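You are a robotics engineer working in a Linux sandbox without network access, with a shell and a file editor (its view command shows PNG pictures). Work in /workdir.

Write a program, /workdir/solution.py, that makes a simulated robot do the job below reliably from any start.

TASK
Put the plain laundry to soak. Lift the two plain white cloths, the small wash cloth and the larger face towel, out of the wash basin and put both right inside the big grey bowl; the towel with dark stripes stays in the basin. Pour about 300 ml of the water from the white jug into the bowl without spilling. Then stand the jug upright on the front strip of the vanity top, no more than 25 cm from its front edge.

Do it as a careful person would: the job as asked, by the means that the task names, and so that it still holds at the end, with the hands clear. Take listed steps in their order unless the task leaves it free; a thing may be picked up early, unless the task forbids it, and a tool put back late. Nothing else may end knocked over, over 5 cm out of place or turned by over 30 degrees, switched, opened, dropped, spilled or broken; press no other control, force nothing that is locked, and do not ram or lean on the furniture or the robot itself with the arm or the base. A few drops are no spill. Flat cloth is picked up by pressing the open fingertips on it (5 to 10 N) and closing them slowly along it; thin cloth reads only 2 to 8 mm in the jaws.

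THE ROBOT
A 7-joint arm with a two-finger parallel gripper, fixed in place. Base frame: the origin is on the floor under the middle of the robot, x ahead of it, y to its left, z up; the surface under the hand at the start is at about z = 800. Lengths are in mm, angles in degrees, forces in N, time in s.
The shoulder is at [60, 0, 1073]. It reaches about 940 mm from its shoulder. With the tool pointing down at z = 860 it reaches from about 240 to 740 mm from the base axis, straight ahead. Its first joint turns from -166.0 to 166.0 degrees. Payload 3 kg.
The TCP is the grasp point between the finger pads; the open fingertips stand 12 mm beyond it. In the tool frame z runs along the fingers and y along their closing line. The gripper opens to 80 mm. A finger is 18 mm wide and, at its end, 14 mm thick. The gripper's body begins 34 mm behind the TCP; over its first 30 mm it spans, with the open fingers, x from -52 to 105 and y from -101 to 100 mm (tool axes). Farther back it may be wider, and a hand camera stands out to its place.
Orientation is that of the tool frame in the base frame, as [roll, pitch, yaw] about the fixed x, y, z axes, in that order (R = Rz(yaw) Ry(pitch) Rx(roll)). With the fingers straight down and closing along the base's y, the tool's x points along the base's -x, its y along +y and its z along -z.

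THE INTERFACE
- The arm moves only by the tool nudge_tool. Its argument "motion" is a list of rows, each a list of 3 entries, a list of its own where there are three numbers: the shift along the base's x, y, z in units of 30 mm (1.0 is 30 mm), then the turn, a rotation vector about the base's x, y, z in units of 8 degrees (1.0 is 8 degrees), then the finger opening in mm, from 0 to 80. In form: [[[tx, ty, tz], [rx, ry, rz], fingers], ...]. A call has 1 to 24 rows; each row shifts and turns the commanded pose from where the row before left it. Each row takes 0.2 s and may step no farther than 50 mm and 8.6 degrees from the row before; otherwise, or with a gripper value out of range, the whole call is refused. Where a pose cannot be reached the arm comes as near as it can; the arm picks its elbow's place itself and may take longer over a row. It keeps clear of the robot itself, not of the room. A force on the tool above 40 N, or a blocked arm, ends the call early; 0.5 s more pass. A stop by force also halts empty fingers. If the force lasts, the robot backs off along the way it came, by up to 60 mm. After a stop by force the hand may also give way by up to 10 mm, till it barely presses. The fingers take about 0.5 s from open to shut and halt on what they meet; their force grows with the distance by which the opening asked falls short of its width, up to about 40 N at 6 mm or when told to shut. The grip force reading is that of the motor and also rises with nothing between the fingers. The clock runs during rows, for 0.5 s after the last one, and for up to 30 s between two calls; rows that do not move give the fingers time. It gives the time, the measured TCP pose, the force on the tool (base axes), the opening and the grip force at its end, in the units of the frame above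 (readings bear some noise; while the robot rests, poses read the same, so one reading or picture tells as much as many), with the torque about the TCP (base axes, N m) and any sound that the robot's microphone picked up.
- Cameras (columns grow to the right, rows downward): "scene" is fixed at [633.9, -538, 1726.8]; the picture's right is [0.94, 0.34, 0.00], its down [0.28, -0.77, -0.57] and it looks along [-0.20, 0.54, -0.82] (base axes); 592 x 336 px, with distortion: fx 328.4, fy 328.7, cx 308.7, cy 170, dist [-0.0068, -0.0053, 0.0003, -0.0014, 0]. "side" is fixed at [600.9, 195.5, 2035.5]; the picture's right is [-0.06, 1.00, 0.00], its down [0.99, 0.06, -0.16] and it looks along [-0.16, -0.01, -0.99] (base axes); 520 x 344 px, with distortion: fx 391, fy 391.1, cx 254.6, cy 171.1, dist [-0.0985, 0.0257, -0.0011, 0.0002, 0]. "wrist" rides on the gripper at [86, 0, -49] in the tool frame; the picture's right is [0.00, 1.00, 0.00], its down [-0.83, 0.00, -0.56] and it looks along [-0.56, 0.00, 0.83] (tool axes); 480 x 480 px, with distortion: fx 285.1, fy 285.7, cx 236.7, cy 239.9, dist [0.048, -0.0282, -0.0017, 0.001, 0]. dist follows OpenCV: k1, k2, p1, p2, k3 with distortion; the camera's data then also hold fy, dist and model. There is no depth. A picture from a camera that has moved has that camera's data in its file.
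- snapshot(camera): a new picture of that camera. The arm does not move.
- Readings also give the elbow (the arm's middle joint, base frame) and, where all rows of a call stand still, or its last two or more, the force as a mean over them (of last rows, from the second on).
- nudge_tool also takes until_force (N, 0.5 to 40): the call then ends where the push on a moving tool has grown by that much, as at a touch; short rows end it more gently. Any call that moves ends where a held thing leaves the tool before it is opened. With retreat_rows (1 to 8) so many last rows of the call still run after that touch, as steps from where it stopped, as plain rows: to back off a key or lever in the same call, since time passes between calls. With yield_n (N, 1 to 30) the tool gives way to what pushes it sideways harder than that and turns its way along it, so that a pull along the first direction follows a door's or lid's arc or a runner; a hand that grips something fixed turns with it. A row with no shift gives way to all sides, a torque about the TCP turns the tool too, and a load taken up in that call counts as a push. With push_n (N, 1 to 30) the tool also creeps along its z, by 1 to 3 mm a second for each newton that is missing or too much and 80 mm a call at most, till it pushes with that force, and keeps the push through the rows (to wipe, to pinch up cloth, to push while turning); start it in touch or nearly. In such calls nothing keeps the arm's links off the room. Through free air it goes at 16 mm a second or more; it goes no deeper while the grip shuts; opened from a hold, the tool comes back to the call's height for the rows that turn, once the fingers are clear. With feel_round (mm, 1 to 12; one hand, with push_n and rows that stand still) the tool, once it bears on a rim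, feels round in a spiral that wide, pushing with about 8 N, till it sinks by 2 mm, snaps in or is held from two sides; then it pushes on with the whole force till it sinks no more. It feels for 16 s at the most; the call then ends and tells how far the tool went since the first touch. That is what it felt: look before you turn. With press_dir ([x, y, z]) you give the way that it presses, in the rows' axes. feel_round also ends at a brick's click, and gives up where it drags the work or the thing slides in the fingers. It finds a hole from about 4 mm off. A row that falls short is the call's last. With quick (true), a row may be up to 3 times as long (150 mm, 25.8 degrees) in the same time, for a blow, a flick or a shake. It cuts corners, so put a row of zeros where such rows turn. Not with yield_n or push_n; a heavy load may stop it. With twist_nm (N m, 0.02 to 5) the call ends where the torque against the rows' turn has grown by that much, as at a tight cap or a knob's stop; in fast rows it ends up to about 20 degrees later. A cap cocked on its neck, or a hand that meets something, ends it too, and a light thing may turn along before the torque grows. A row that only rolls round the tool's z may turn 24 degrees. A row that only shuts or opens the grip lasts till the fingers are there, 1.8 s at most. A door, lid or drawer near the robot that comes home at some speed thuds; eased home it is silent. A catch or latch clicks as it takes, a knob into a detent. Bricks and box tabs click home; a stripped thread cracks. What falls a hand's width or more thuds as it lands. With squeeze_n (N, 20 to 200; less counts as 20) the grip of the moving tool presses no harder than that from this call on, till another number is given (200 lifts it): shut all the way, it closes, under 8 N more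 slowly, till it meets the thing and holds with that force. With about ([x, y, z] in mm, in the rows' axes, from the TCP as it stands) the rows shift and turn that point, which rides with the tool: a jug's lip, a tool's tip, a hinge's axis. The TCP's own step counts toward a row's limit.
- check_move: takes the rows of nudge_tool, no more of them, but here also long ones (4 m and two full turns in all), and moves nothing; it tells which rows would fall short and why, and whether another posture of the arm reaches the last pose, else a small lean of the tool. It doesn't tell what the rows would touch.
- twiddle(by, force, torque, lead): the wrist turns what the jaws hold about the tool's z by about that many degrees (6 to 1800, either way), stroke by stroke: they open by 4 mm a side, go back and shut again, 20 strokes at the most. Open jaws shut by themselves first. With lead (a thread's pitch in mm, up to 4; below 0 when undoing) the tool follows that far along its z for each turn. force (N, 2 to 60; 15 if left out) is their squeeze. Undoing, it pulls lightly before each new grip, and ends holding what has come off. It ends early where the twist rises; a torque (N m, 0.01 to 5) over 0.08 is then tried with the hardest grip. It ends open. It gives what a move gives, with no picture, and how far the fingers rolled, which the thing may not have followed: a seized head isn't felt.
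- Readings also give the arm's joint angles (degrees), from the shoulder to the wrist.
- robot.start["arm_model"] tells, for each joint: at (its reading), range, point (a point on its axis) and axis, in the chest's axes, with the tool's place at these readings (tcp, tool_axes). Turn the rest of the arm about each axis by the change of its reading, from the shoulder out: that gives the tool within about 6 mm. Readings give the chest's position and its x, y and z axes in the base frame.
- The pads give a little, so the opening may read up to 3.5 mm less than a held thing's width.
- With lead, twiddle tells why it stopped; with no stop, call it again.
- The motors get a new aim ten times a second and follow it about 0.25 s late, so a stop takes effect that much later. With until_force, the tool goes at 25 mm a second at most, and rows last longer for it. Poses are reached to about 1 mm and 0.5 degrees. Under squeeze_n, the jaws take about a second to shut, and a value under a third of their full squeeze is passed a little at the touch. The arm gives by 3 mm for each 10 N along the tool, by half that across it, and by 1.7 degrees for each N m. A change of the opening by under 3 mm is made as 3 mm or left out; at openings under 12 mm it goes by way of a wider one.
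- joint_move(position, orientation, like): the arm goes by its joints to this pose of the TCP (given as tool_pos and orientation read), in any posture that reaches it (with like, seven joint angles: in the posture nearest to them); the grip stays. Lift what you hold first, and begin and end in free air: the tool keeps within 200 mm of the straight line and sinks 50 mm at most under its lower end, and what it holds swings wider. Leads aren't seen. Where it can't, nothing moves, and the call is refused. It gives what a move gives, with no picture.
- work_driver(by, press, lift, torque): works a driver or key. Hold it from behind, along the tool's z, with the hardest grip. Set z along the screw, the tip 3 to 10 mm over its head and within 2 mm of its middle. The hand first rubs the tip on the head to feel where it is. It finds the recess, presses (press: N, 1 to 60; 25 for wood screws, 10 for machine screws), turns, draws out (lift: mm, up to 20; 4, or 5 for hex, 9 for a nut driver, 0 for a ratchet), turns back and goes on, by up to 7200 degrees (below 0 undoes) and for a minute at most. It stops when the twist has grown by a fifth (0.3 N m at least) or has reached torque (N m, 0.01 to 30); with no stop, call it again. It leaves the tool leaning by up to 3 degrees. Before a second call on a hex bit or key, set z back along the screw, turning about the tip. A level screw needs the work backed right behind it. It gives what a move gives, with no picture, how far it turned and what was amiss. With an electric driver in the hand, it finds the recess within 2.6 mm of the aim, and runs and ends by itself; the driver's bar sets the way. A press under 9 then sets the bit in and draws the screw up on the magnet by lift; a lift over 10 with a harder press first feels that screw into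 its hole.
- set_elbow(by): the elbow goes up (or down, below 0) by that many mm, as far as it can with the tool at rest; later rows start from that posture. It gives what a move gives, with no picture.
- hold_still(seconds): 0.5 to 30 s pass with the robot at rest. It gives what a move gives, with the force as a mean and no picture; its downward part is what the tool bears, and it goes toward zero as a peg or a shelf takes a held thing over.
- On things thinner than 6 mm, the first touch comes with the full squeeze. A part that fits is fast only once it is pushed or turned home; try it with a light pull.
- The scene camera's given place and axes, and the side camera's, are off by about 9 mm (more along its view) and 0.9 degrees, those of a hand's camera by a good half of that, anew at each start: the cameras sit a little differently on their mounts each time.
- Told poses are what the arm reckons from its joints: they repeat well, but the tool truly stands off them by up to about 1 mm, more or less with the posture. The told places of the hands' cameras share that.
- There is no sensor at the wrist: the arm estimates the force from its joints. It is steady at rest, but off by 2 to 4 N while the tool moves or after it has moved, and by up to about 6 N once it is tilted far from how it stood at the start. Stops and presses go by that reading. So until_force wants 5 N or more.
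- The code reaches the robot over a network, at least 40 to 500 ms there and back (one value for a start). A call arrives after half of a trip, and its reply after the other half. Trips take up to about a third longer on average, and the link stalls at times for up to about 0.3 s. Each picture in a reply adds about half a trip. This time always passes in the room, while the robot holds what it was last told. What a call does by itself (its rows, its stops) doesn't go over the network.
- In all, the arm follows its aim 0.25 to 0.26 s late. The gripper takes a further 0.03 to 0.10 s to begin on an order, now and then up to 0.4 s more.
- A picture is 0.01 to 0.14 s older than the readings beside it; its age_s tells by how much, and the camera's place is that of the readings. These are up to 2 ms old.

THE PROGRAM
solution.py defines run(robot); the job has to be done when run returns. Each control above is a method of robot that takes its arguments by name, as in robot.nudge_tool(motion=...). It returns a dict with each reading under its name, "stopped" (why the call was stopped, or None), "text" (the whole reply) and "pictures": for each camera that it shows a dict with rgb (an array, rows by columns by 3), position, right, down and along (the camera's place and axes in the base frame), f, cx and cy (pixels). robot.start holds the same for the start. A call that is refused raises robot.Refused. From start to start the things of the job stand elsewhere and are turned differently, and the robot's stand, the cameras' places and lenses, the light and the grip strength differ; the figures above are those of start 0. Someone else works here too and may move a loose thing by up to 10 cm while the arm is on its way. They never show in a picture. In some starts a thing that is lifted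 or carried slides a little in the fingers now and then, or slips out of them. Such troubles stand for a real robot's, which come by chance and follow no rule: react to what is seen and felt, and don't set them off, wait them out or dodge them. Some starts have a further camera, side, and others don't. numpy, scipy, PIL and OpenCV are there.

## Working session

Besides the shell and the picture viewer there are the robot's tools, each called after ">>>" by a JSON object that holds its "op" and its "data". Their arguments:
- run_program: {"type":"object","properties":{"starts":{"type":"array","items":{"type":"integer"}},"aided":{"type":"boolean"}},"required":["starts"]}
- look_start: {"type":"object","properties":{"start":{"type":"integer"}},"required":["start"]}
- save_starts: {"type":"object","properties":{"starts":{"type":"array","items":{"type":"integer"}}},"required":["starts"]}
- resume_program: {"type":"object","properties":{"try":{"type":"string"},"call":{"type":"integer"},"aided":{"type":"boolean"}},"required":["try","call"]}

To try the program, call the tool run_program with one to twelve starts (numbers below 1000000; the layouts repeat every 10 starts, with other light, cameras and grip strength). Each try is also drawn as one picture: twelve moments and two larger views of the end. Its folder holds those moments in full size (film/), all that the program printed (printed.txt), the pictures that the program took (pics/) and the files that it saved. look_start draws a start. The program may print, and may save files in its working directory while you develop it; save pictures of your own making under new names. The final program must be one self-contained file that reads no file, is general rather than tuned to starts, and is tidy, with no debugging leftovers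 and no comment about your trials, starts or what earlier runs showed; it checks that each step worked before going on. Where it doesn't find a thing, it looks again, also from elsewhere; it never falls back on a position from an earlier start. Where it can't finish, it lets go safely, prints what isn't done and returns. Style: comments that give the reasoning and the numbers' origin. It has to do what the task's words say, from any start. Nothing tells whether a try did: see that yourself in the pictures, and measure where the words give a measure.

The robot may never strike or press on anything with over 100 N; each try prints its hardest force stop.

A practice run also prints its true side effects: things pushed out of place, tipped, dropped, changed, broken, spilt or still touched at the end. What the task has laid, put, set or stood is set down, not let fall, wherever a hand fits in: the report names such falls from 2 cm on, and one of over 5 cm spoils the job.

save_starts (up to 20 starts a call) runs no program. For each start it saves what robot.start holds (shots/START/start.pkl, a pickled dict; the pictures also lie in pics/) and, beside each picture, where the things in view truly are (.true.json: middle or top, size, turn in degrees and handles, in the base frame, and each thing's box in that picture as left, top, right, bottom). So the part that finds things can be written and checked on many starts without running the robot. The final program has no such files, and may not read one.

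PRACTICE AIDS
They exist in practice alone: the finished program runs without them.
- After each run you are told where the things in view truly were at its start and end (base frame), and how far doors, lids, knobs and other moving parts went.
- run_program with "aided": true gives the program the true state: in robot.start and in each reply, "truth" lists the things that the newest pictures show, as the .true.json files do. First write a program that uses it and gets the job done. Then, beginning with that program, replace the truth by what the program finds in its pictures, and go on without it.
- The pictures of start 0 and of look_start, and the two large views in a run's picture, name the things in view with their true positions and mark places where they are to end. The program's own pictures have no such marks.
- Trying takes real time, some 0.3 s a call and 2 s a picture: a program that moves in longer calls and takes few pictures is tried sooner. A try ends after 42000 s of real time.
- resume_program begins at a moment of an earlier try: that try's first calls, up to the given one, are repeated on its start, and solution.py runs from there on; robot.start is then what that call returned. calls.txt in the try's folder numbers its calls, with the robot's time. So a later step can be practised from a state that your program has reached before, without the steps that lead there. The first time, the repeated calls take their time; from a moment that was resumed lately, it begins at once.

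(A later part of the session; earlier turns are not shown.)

>>> {"op": "run_program", "data": {"starts": [130,131,140,141,142,143,144,145,146,147,148,149]}}

```text
start 130: the program ran to its end; ended at 210 s after 111 calls; force stops 0; side effects: none; picture: runs/051_start130/film.png
truly, at the start (base frame, mm): small wash cloth middle [757.0, 257.0, 708.0], its own corners [[727.0, 152.0, 751.0], [799.0, 206.0, 715.0], [744.0, 366.0, 687.0], [779.0, 371.0, 686.0]], 26% lying open; soaking bowl middle [438.0, -58.0, 867.0], turned -89.0 degrees; white face towel middle [745.0, 306.0, 714.0], its own corners [[851.0, 358.0, 749.0], [753.0, 374.0, 698.0], [608.0, 283.0, 711.0], [623.0, 344.0, 703.0]], 21% lying open; white jug middle [416.0, 364.0, 865.0], turned -131.0 degrees; front strip of the vanity top top [383.0, 191.0, 792.0], turned -89.0 degrees; patterned pull-over jacket middle [840.0, 222.0, 1384.0], its own corners (two of the hem, then the upper outer ends) [[830.0, 452.0, 1057.0], [829.0, -17.0, 1057.0], [828.0, -34.0, 1633.0], [863.0, 470.0, 1628.0]], the middle of its top edge [847.0, 221.0, 1759.0], 12% lying open
truly, at the end (base frame, mm): small wash cloth middle [449.0, -76.0, 820.0], its own corners [[447.0, -100.0, 798.0], [494.0, -76.0, 817.0], [414.0, -23.0, 800.0], [471.0, -22.0, 798.0]], 15% lying open; soaking bowl middle [438.0, -58.0, 867.0], turned -89.0 degrees; white face towel middle [435.0, -53.0, 834.0], its own corners [[481.0, -69.0, 798.0], [419.0, -15.0, 799.0], [355.0, -30.0, 808.0], [384.0, -79.0, 798.0]], 16% lying open; white jug middle [362.0, 362.0, 865.0], turned -128.0 degrees
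truly, parts that move: tap lever turns from 0 (shut) to 25 (open) degrees: -0 at the start, -0 to -0 on the way, -0 at the end; tap swivel turns from -45 (shut) to 45 (open) degrees: 31 at the start, 31 to 31 on the way, 31 at the end
The plain cloths are in the bowl, and the striped towel is still in the basin.
285 of the jug's 401 ml are poured, and it stands 124 mm from the front edge.

start 131: the program ran to its end; ended at 203 s after 112 calls; force stops 0; side effects: none; picture: runs/051_start131/film.png
truly, at the start (base frame, mm): small wash cloth middle [675.0, -417.0, 719.0], its own corners [[582.0, -475.0, 762.0], [671.0, -484.0, 726.0], [739.0, -328.0, 698.0], [768.0, -349.0, 697.0]], 26% lying open; soaking bowl middle [227.0, -433.0, 878.0], turned -132.0 degrees; white face towel middle [699.0, -374.0, 726.0], its own corners [[813.0, -407.0, 760.0], [752.0, -329.0, 709.0], [583.0, -298.0, 723.0], [635.0, -263.0, 715.0]], 21% lying open; white jug middle [380.0, -174.0, 876.0], turned -106.0 degrees
truly, at the end (base frame, mm): small wash cloth middle [217.0, -451.0, 830.0], its own corners [[204.0, -444.0, 809.0], [222.0, -484.0, 824.0], [227.0, -390.0, 810.0], [261.0, -431.0, 809.0]], 14% lying open; soaking bowl middle [227.0, -433.0, 878.0], turned -132.0 degrees; white face towel middle [243.0, -428.0, 841.0], its own corners [[244.0, -485.0, 810.0], [241.0, -376.0, 810.0], [272.0, -375.0, 815.0], [173.0, -417.0, 810.0]], 15% lying open; white jug middle [414.0, -153.0, 876.0], turned -106.0 degrees; front strip of the vanity top top [355.0, -213.0, 803.0], turned -132.0 degrees
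truly, parts that move: dryer switch slides from 0 (shut) to 12 (open) mm: -0 at the start, -0 to -0 on the way, -0 at the end; tap lever turns from 0 (shut) to 25 (open) degrees: -0 at the start, -0 to -0 on the way, -0 at the end; tap swivel turns from -45 (shut) to 45 (open) degrees: 31 at the start, 31 to 31 on the way, 31 at the end
The plain cloths are in the bowl, and the striped towel is still in the basin.
299 of the jug's 399 ml are poured, and it stands 125 mm from the front edge.

start 140: the program ran to its end; ended at 227 s after 111 calls; force stops 0; side effects: none; picture: runs/051_start140/film.png
truly, at the start (base frame, mm): small wash cloth middle [757.0, 257.0, 721.0], its own corners [[728.0, 151.0, 764.0], [799.0, 206.0, 728.0], [744.0, 366.0, 700.0], [779.0, 371.0, 699.0]], 26% lying open; soaking bowl middle [438.0, -58.0, 880.0], turned -89.0 degrees; white face towel middle [745.0, 305.0, 728.0], its own corners [[851.0, 358.0, 762.0], [753.0, 374.0, 712.0], [608.0, 283.0, 725.0], [623.0, 344.0, 717.0]], 21% lying open; white jug middle [416.0, 364.0, 878.0], turned -131.0 degrees; front strip of the vanity top top [383.0, 191.0, 806.0], turned -89.0 degrees
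truly, at the end (base frame, mm): small wash cloth middle [450.0, -74.0, 833.0], its own corners [[457.0, -94.0, 812.0], [490.0, -107.0, 820.0], [423.0, -10.0, 812.0], [470.0, -25.0, 812.0]], 15% lying open; soaking bowl middle [438.0, -58.0, 880.0], turned -89.0 degrees; white face towel middle [443.0, -36.0, 839.0], its own corners [[488.0, -78.0, 811.0], [444.0, -5.0, 813.0], [410.0, 1.0, 812.0], [389.0, -78.0, 814.0]], 18% lying open; white jug middle [361.0, 362.0, 878.0], turned -129.0 degrees
truly, parts that move: tap lever turns from 0 (shut) to 25 (open) degrees: -0 at the start, -0 to -0 on the way, -0 at the end; tap swivel turns from -45 (shut) to 45 (open) degrees: 31 at the start, 31 to 31 on the way, 31 at the end; hand wash pump slides from 0 (shut) to 11 (open) mm: -0 at the start, -0 to -0 on the way, -0 at the end
The plain cloths are in the bowl, and the striped towel is still in the basin.
297 of the jug's 401 ml are poured, and it stands 124 mm from the front edge.

start 141: the program ran to its end; ended at 184 s after 104 calls; force stops 0; side effects: none; picture: runs/051_start141/film.png
truly, at the start (base frame, mm): small wash cloth middle [675.0, -417.0, 711.0], its own corners [[582.0, -475.0, 754.0], [671.0, -483.0, 719.0], [739.0, -328.0, 691.0], [769.0, -348.0, 689.0]], 26% lying open; soaking bowl middle [227.0, -433.0, 871.0], turned -132.0 degrees; white face towel middle [700.0, -374.0, 718.0], its own corners [[813.0, -407.0, 753.0], [752.0, -329.0, 702.0], [583.0, -298.0, 715.0], [635.0, -262.0, 707.0]], 21% lying open; white jug middle [380.0, -173.0, 868.0], turned -106.0 degrees
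truly, at the end (base frame, mm): small wash cloth middle [214.0, -437.0, 822.0], its own corners [[190.0, -424.0, 802.0], [199.0, -479.0, 831.0], [238.0, -381.0, 814.0], [259.0, -427.0, 802.0]], 16% lying open; soaking bowl middle [227.0, -433.0, 871.0], turned -132.0 degrees; white face towel middle [236.0, -431.0, 834.0], its own corners [[231.0, -470.0, 802.0], [297.0, -386.0, 807.0], [130.0, -392.0, 802.0], [182.0, -410.0, 802.0]], 15% lying open; white jug middle [414.0, -150.0, 868.0], turned -105.0 degrees; front strip of the vanity top top [355.0, -213.0, 796.0], turned -132.0 degrees
truly, parts that move: tap lever turns from 0 (shut) to 25 (open) degrees: -0 at the start, -0 to -0 on the way, -0 at the end; tap swivel turns from -45 (shut) to 45 (open) degrees: 31 at the start, 31 to 31 on the way, 31 at the end; hand wash pump slides from 0 (shut) to 11 (open) mm: -0 at the start, -0 to -0 on the way, -0 at the end
The plain cloths are in the bowl, and the striped towel is still in the basin.
299 of the jug's 405 ml are poured, and it stands 124 mm from the front edge.

start 142: the program ran to its end; ended at 217 s after 104 calls; force stops 0; side effects: none; picture: runs/051_start142/film.png
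truly, at the start (base frame, mm): small wash cloth middle [852.0, 84.0, 708.0], its own corners [[814.0, -19.0, 751.0], [890.0, 29.0, 715.0], [849.0, 194.0, 687.0], [884.0, 196.0, 685.0]], 26% lying open; soaking bowl middle [507.0, -202.0, 867.0], turned -94.0 degrees; white face towel middle [845.0, 133.0, 714.0], its own corners [[955.0, 176.0, 749.0], [859.0, 201.0, 698.0], [707.0, 122.0, 711.0], [726.0, 182.0, 703.0]], 21% lying open; white jug middle [527.0, 242.0, 864.0], turned 90.0 degrees; front strip of the vanity top top [475.0, 50.0, 792.0], turned -94.0 degrees
truly, at the end (base frame, mm): small wash cloth middle [513.0, -210.0, 819.0], its own corners [[500.0, -223.0, 798.0], [532.0, -214.0, 821.0], [476.0, -168.0, 801.0], [528.0, -168.0, 798.0]], 13% lying open; soaking bowl middle [507.0, -202.0, 867.0], turned -94.0 degrees; white face towel middle [510.0, -189.0, 831.0], its own corners [[551.0, -216.0, 806.0], [509.0, -146.0, 798.0], [407.0, -178.0, 800.0], [462.0, -245.0, 803.0]], 16% lying open; white jug middle [481.0, 244.0, 864.0], turned 90.0 degrees; front strip of the vanity top top [475.0, 50.0, 792.0], turned -94.0 degrees
truly, parts that move: tap lever turns from 0 (shut) to 25 (open) degrees: -0 at the start, -0 to -0 on the way, -0 at the end; tap swivel turns from -45 (shut) to 45 (open) degrees: 31 at the start, 31 to 31 on the way, 31 at the end
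The plain cloths are in the bowl, and the striped towel is still in the basin.
319 of the jug's 411 ml are poured, and it stands 124 mm from the front edge.

start 143: the program ran to its end; ended at 175 s after 107 calls; force stops 0; side effects: none; picture: runs/051_start143/film.png
truly, at the start (base frame, mm): small wash cloth middle [781.0, 85.0, 710.0], its own corners [[754.0, -21.0, 753.0], [825.0, 35.0, 718.0], [767.0, 194.0, 690.0], [802.0, 200.0, 688.0]], 26% lying open; soaking bowl middle [468.0, -235.0, 870.0], turned -88.0 degrees; white face towel middle [770.0, 134.0, 717.0], its own corners [[874.0, 188.0, 752.0], [776.0, 202.0, 701.0], [633.0, 109.0, 714.0], [646.0, 170.0, 706.0]], 21% lying open; white jug middle [361.0, 165.0, 867.0], turned 91.0 degrees; front strip of the vanity top top [409.0, 14.0, 795.0], turned -88.0 degrees
truly, at the end (base frame, mm): small wash cloth middle [484.0, -251.0, 827.0], its own corners [[462.0, -246.0, 800.0], [535.0, -272.0, 809.0], [446.0, -214.0, 805.0], [482.0, -206.0, 803.0]], 12% lying open; soaking bowl middle [468.0, -235.0, 870.0], turned -88.0 degrees; white face towel middle [472.0, -222.0, 831.0], its own corners [[519.0, -244.0, 801.0], [450.0, -207.0, 813.0], [368.0, -258.0, 802.0], [438.0, -254.0, 803.0]], 18% lying open; white jug middle [398.0, 167.0, 867.0], turned 91.0 degrees; front strip of the vanity top top [409.0, 14.0, 795.0], turned -88.0 degrees
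truly, parts that move: tap lever turns from 0 (shut) to 25 (open) degrees: -0 at the start, -0 to -0 on the way, -0 at the end; tap swivel turns from -45 (shut) to 45 (open) degrees: 31 at the start, 31 to 31 on the way, 31 at the end
The plain cloths are in the bowl, and the striped towel is still in the basin.
309 of the jug's 385 ml are poured, and it stands 124 mm from the front edge.

start 144: the program ran to its end; ended at 182 s after 111 calls; force stops 0; side effects: none; picture: runs/051_start144/film.png
truly, at the start (base frame, mm): small wash cloth middle [781.0, 55.0, 709.0], its own corners [[742.0, -47.0, 752.0], [818.0, 0.0, 716.0], [779.0, 165.0, 688.0], [814.0, 166.0, 687.0]], 26% lying open; soaking bowl middle [433.0, -228.0, 868.0], turned -95.0 degrees; white face towel middle [774.0, 104.0, 716.0], its own corners [[885.0, 146.0, 750.0], [789.0, 172.0, 699.0], [636.0, 94.0, 713.0], [656.0, 154.0, 705.0]], 21% lying open; white jug middle [392.0, 117.0, 866.0], turned -6.0 degrees; front strip of the vanity top top [403.0, 25.0, 793.0], turned -95.0 degrees; patterned pull-over jacket middle [861.0, 12.0, 1385.0], its own corners (two of the hem, then the upper outer ends) [[872.0, 242.0, 1058.0], [827.0, -225.0, 1058.0], [825.0, -242.0, 1634.0], [907.0, 257.0, 1629.0]], the middle of its top edge [867.0, 11.0, 1760.0], 12% lying open
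truly, at the end (base frame, mm): small wash cloth middle [446.0, -248.0, 819.0], its own corners [[401.0, -290.0, 800.0], [468.0, -266.0, 805.0], [402.0, -199.0, 800.0], [447.0, -206.0, 799.0]], 16% lying open; soaking bowl middle [433.0, -228.0, 868.0], turned -95.0 degrees; white face towel middle [434.0, -230.0, 831.0], its own corners [[473.0, -236.0, 811.0], [402.0, -166.0, 800.0], [321.0, -209.0, 800.0], [387.0, -268.0, 800.0]], 18% lying open; white jug middle [424.0, 113.0, 866.0], turned -5.0 degrees; front strip of the vanity top top [403.0, 25.0, 793.0], turned -95.0 degrees
truly, parts that move: tap lever turns from 0 (shut) to 25 (open) degrees: -0 at the start, -0 to -0 on the way, -0 at the end; tap swivel turns from -45 (shut) to 45 (open) degrees: 31 at the start, 31 to 31 on the way, 31 at the end; hand wash pump slides from 0 (shut) to 11 (open) mm: -0 at the start, -0 to -0 on the way, -0 at the end
The plain cloths are in the bowl, and the striped towel is still in the basin.
310 of the jug's 383 ml are poured, and it stands 126 mm from the front edge.

start 145: the program ran to its end; ended at 246 s after 129 calls; force stops 0; side effects: none; picture: runs/051_start145/film.png
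truly, at the start (base frame, mm): small wash cloth middle [448.0, 698.0, 711.0], its own corners [[512.0, 609.0, 754.0], [515.0, 699.0, 718.0], [356.0, 757.0, 690.0], [374.0, 787.0, 689.0]], 26% lying open; soaking bowl middle [492.0, 252.0, 870.0], turned -38.0 degrees; white face towel middle [404.0, 720.0, 717.0], its own corners [[429.0, 835.0, 752.0], [355.0, 770.0, 701.0], [335.0, 599.0, 714.0], [296.0, 649.0, 706.0]], 21% lying open; white jug middle [210.0, 384.0, 868.0], turned 18.0 degrees; front strip of the vanity top top [264.0, 367.0, 795.0], turned -38.0 degrees; dryer plug middle [-78.0, 883.0, 1246.0], turned 52.0 degrees; dryer switch middle [39.0, 919.0, 1180.0], slid to -0.0 (shut 0.0, open 12.0); hair dryer middle [42.0, 956.0, 1196.0], turned -38.0 degrees
truly, at the end (base frame, mm): small wash cloth middle [490.0, 240.0, 860.0], its own corners [[472.0, 223.0, 855.0], [540.0, 269.0, 867.0], [450.0, 240.0, 838.0], [504.0, 232.0, 847.0]], 17% lying open; soaking bowl middle [492.0, 252.0, 870.0], turned -38.0 degrees; white face towel middle [488.0, 254.0, 819.0], its own corners [[516.0, 241.0, 802.0], [455.0, 243.0, 803.0], [463.0, 196.0, 801.0], [505.0, 190.0, 801.0]], 17% lying open; white jug middle [229.0, 409.0, 868.0], turned 19.0 degrees; front strip of the vanity top top [264.0, 367.0, 795.0], turned -38.0 degrees
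truly, parts that move: dryer switch slides from 0 (shut) to 12 (open) mm: -0 at the start, -0 to -0 on the way, -0 at the end; tap lever turns from 0 (shut) to 25 (open) degrees: -0 at the start, -0 to -0 on the way, -0 at the end; tap swivel turns from -45 (shut) to 45 (open) degrees: 31 at the start, 31 to 31 on the way, 31 at the end; hand wash pump slides from 0 (shut) to 11 (open) mm: -0 at the start, -0 to -0 on the way, -0 at the end
The plain cloths are in the bowl, and the striped towel is still in the basin.
301 of the jug's 380 ml are poured, and it stands 126 mm from the front edge.

start 146: the program ran to its end; ended at 221 s after 108 calls; force stops 0; side effects: none; picture: runs/051_start146/film.png
truly, at the start (base frame, mm): small wash cloth middle [540.0, 603.0, 714.0], its own corners [[585.0, 504.0, 757.0], [605.0, 591.0, 722.0], [460.0, 679.0, 694.0], [484.0, 705.0, 692.0]], 26% lying open; soaking bowl middle [497.0, 157.0, 874.0], turned -49.0 degrees; white face towel middle [500.0, 633.0, 721.0], its own corners [[547.0, 741.0, 756.0], [462.0, 691.0, 705.0], [410.0, 528.0, 718.0], [381.0, 584.0, 710.0]], 21% lying open; white jug middle [189.0, 539.0, 871.0], turned 83.0 degrees; front strip of the vanity top top [296.0, 313.0, 799.0], turned -49.0 degrees
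truly, at the end (base frame, mm): small wash cloth middle [500.0, 135.0, 828.0], its own corners [[522.0, 129.0, 805.0], [522.0, 149.0, 844.0], [478.0, 112.0, 826.0], [494.0, 176.0, 804.0]], 14% lying open; soaking bowl middle [497.0, 157.0, 874.0], turned -49.0 degrees; white face towel middle [482.0, 174.0, 832.0], its own corners [[539.0, 143.0, 808.0], [446.0, 166.0, 806.0], [431.0, 220.0, 805.0], [453.0, 108.0, 816.0]], 16% lying open; white jug middle [146.0, 501.0, 871.0], turned 81.0 degrees; front strip of the vanity top top [296.0, 313.0, 799.0], turned -49.0 degrees
truly, parts that move: tap lever turns from 0 (shut) to 25 (open) degrees: -0 at the start, -0 to -0 on the way, -0 at the end; tap swivel turns from -45 (shut) to 45 (open) degrees: 31 at the start, 31 to 31 on the way, 31 at the end
The plain cloths are in the bowl, and the striped towel is still in the basin.
308 of the jug's 383 ml are poured, and it stands 125 mm from the front edge.

start 147: the program ran to its end; ended at 253 s after 126 calls; force stops 0; side effects: none; picture: runs/051_start147/film.png
truly, at the start (base frame, mm): small wash cloth middle [393.0, 704.0, 707.0], its own corners [[456.0, 614.0, 750.0], [460.0, 704.0, 714.0], [301.0, 763.0, 686.0], [320.0, 793.0, 684.0]], 26% lying open; soaking bowl middle [434.0, 257.0, 866.0], turned -39.0 degrees; white face towel middle [349.0, 726.0, 713.0], its own corners [[376.0, 841.0, 748.0], [301.0, 776.0, 697.0], [279.0, 606.0, 710.0], [241.0, 656.0, 702.0]], 21% lying open; white jug middle [160.0, 538.0, 863.0], turned 153.0 degrees
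truly, at the end (base frame, mm): small wash cloth middle [451.0, 249.0, 820.0], its own corners [[478.0, 244.0, 797.0], [488.0, 283.0, 826.0], [397.0, 252.0, 798.0], [460.0, 284.0, 797.0]], 14% lying open; soaking bowl middle [434.0, 257.0, 866.0], turned -39.0 degrees; white face towel middle [428.0, 263.0, 825.0], its own corners [[485.0, 284.0, 797.0], [396.0, 288.0, 797.0], [381.0, 168.0, 802.0], [419.0, 200.0, 797.0]], 19% lying open; white jug middle [-20.0, 544.0, 863.0], turned 153.0 degrees
truly, parts that move: tap lever turns from 0 (shut) to 25 (open) degrees: -0 at the start, -0 to -0 on the way, -0 at the end; tap swivel turns from -45 (shut) to 45 (open) degrees: 31 at the start, 31 to 31 on the way, 31 at the end
The plain cloths are in the bowl, and the striped towel is still in the basin.
293 of the jug's 383 ml are poured, and it stands 125 mm from the front edge.

start 148: the program ran to its end; ended at 265 s after 131 calls; force stops 0; side effects: none; picture: runs/051_start148/film.png
truly, at the start (base frame, mm): small wash cloth middle [759.0, 149.0, 710.0], its own corners [[728.0, 44.0, 753.0], [800.0, 96.0, 717.0], [749.0, 258.0, 689.0], [784.0, 262.0, 688.0]], 26% lying open; soaking bowl middle [433.0, -159.0, 869.0], turned -90.0 degrees; white face towel middle [749.0, 197.0, 716.0], its own corners [[856.0, 247.0, 751.0], [759.0, 266.0, 700.0], [612.0, 178.0, 713.0], [628.0, 239.0, 706.0]], 21% lying open; white jug middle [328.0, 252.0, 867.0], turned -28.0 degrees; front strip of the vanity top top [385.0, 92.0, 794.0], turned -90.0 degrees; patterned pull-over jacket middle [842.0, 112.0, 1386.0], its own corners (two of the hem, then the upper outer ends) [[837.0, 342.0, 1059.0], [825.0, -128.0, 1059.0], [824.0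, -144.0, 1635.0], [870.0, 359.0, 1630.0]], the middle of its top edge [848.0, 111.0, 1761.0], 12% lying open
truly, at the end (base frame, mm): small wash cloth middle [399.0, -147.0, 860.0], its own corners [[391.0, -191.0, 845.0], [455.0, -150.0, 859.0], [346.0, -123.0, 813.0], [400.0, -131.0, 844.0]], 16% lying open; soaking bowl middle [433.0, -159.0, 869.0], turned -90.0 degrees; white face towel middle [435.0, -158.0, 821.0], its own corners [[425.0, -152.0, 800.0], [437.0, -132.0, 806.0], [353.0, -175.0, 801.0], [383.0, -193.0, 800.0]], 14% lying open; white jug middle [398.0, 252.0, 867.0], turned -28.0 degrees; front strip of the vanity top top [385.0, 92.0, 794.0], turned -90.0 degrees
truly, parts that move: tap lever turns from 0 (shut) to 25 (open) degrees: -0 at the start, -0 to -0 on the way, -0 at the end; tap swivel turns from -45 (shut) to 45 (open) degrees: 31 at the start, 31 to 31 on the way, 31 at the end; body wash pump slides from 0 (shut) to 11 (open) mm: -0 at the start, -0 to -0 on the way, -0 at the end
The plain cloths are in the bowl, and the striped towel is still in the basin.
305 of the jug's 391 ml are poured, and it stands 125 mm from the front edge.

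start 149: the program ran to its end; ended at 189 s after 107 calls; force stops 0; side effects: none; picture: runs/051_start149/film.png
truly, at the start (base frame, mm): small wash cloth middle [564.0, -539.0, 718.0], its own corners [[463.0, -583.0, 761.0], [551.0, -604.0, 725.0], [641.0, -461.0, 697.0], [667.0, -485.0, 695.0]], 26% lying open; soaking bowl middle [118.0, -489.0, 877.0], turned -140.0 degrees; white face towel middle [595.0, -500.0, 724.0], its own corners [[702.0, -550.0, 759.0], [653.0, -463.0, 708.0], [491.0, -408.0, 721.0], [548.0, -381.0, 713.0]], 21% lying open; white jug middle [361.0, -190.0, 874.0], turned 31.0 degrees; rubber basin plug middle [86.0, -692.0, 817.0], turned -140.0 degrees
truly, at the end (base frame, mm): small wash cloth middle [113.0, -504.0, 831.0], its own corners [[105.0, -518.0, 808.0], [133.0, -548.0, 827.0], [132.0, -440.0, 812.0], [156.0, -496.0, 808.0]], 15% lying open; soaking bowl middle [118.0, -489.0, 877.0], turned -140.0 degrees; white face towel middle [132.0, -488.0, 840.0], its own corners [[131.0, -530.0, 808.0], [161.0, -442.0, 811.0], [27.0, -452.0, 809.0], [69.0, -480.0, 809.0]], 15% lying open; white jug middle [374.0, -206.0, 874.0], turned 31.0 degrees; front strip of the vanity top top [278.0, -290.0, 802.0], turned -140.0 degrees
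truly, parts that move: tap lever turns from 0 (shut) to 25 (open) degrees: -0 at the start, -0 to -0 on the way, -0 at the end; tap swivel turns from -45 (shut) to 45 (open) degrees: 31 at the start, 31 to 31 on the way, 31 at the end; hand wash pump slides from 0 (shut) to 11 (open) mm: -0 at the start, -0 to -0 on the way, -0 at the end
The plain cloths are in the bowl, and the striped towel is still in the basin.
309 of the jug's 387 ml are poured, and it stands 126 mm from the front edge.
```

```bash
cd /workdir && cmp solution.py dev/final_e.py && cmp solution.py runs/051_start149/solution.py && echo same && python - <<'E'
from PIL import Image, ImageDraw
S=[130,131,140,141,142,143,144,145,146,147,148,149]
for k in range(3):
    im=Image.new('RGB',(1280,1600))
    for i,s in enumerate(S[4*k:4*k+4]):
        c=Image.open(f'runs/051_start{s}/film.png').convert('RGB').crop((0,600,1280,1000))
        ImageDraw.Draw(c).text((5,385),f'start {s}',fill=(255,0,0))
        im.paste(c,(0,400*i))
    im.save(f'view/end051_{k}.png')
E
cat dev/judge035.py | head -30; ls runs/051_start147/pics | tail -12
```

```text
same
import numpy as np
# start: bowl (x,y,z,yaw), cloth corners, jug end, strip (x,y,z,yaw)
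D={
110:((438,-58,869,-89),[[408,-106,800],[462,-75,815],[407,-11,803],[459,-26,800],[460,-70,814],[435,15,804],[348,-102,801],[396,-80,806]],(360,362,867),(383,191,794,-89)),
111:((227,-433,880,-132),[[205,-462,811],[230,-491,826],[251,-379,811],[250,-447,811],[239,-486,811],[272,-398,811],[166,-379,811],[176,-416,811]],(414,-151,877),(355,-213,805,-132)),
112:((507,-202,874,-94),[[530,-209,853],[553,-207,886],[490,-141,819],[532,-185,852],[500,-213,805],[507,-176,813],[417,-231,806],[461,-241,806]],(481,244,872),(475,50,800,-94)),
113:((468,-234,877,-88),[[470,-305,808],[488,-259,853],[447,-234,824],[467,-224,808],[494,-241,816],[456,-182,810],[408,-176,808],[418,-274,812]],(398,168,874),(409,14,802,-88)),
114:((433,-228,879,-95),[[432,-281,809],[464,-223,838],[374,-245,827],[434,-242,811],[456,-262,825],[363,-170,812],[343,-149,811],[357,-247,833]],(425,114,876),(403,25,804,-95)),
115:((492,252,882,-38),[[500,247,813],[545,268,826],[459,241,817],[493,301,815],[535,274,813],[449,268,815],[404,211,813],[474,207,817]],(222,419,879),(264,367,807,-38)),
116:((563,81,881,-49),[[560,23,813],[608,39,849],[555,80,838],[565,86,813],[615,89,821],[525,126,815],[501,47,822],[546,49,831]],(205,424,879),(361,238,806,-49)),
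117:((434,257,882,-39),[[440,240,861],[414,301,883],[410,213,869],[439,276,854],[431,255,814],[397,255,814],[379,255,814],[443,184,814]],(-18,541,880),(207,374,808,-39)),
118:((433,-159,874,-90),[[450,-231,805],[476,-166,806],[363,-188,805],[473,-182,805],[436,-177,839],[395,-140,811],[367,-96,805],[391,-189,826]],(400,252,871),(385,91,799,-90)),
119:((118,-489,869,-140),[[101,-526,801],[140,-538,838],[117,-452,801],[153,-485,800],[142,-535,800],[114,-442,802],[116,-425,801],[57,-476,802]],(376,-206,867),(278,-290,795,-140)),
}
def loc(f,p):
    a=np.radians(f[3]);d=np.array(p,float)[...,:2]-f[:2]
    return d@np.array([[np.cos(a),-np.sin(a)],[np.sin(a),np.cos(a)]])
for s,(b,c,j,st) in D.items():
    l=loc(b,c)
    print(s,'cloth corners max |x|,|y| in bowl',abs(l).max(0).round(),'top z under rim',b[2]+75-max(p[2] for p in c),'jug in strip frame',loc(st,j).round(),'jug mid above top',j[2]-st[2])
137_wrist.json
137_wrist.png
139_wrist.json
139_wrist.png
143_wrist.json
143_wrist.png
146_wrist.json
146_wrist.png
149_wrist.json
149_wrist.png
152_wrist.json
152_wrist.png
```

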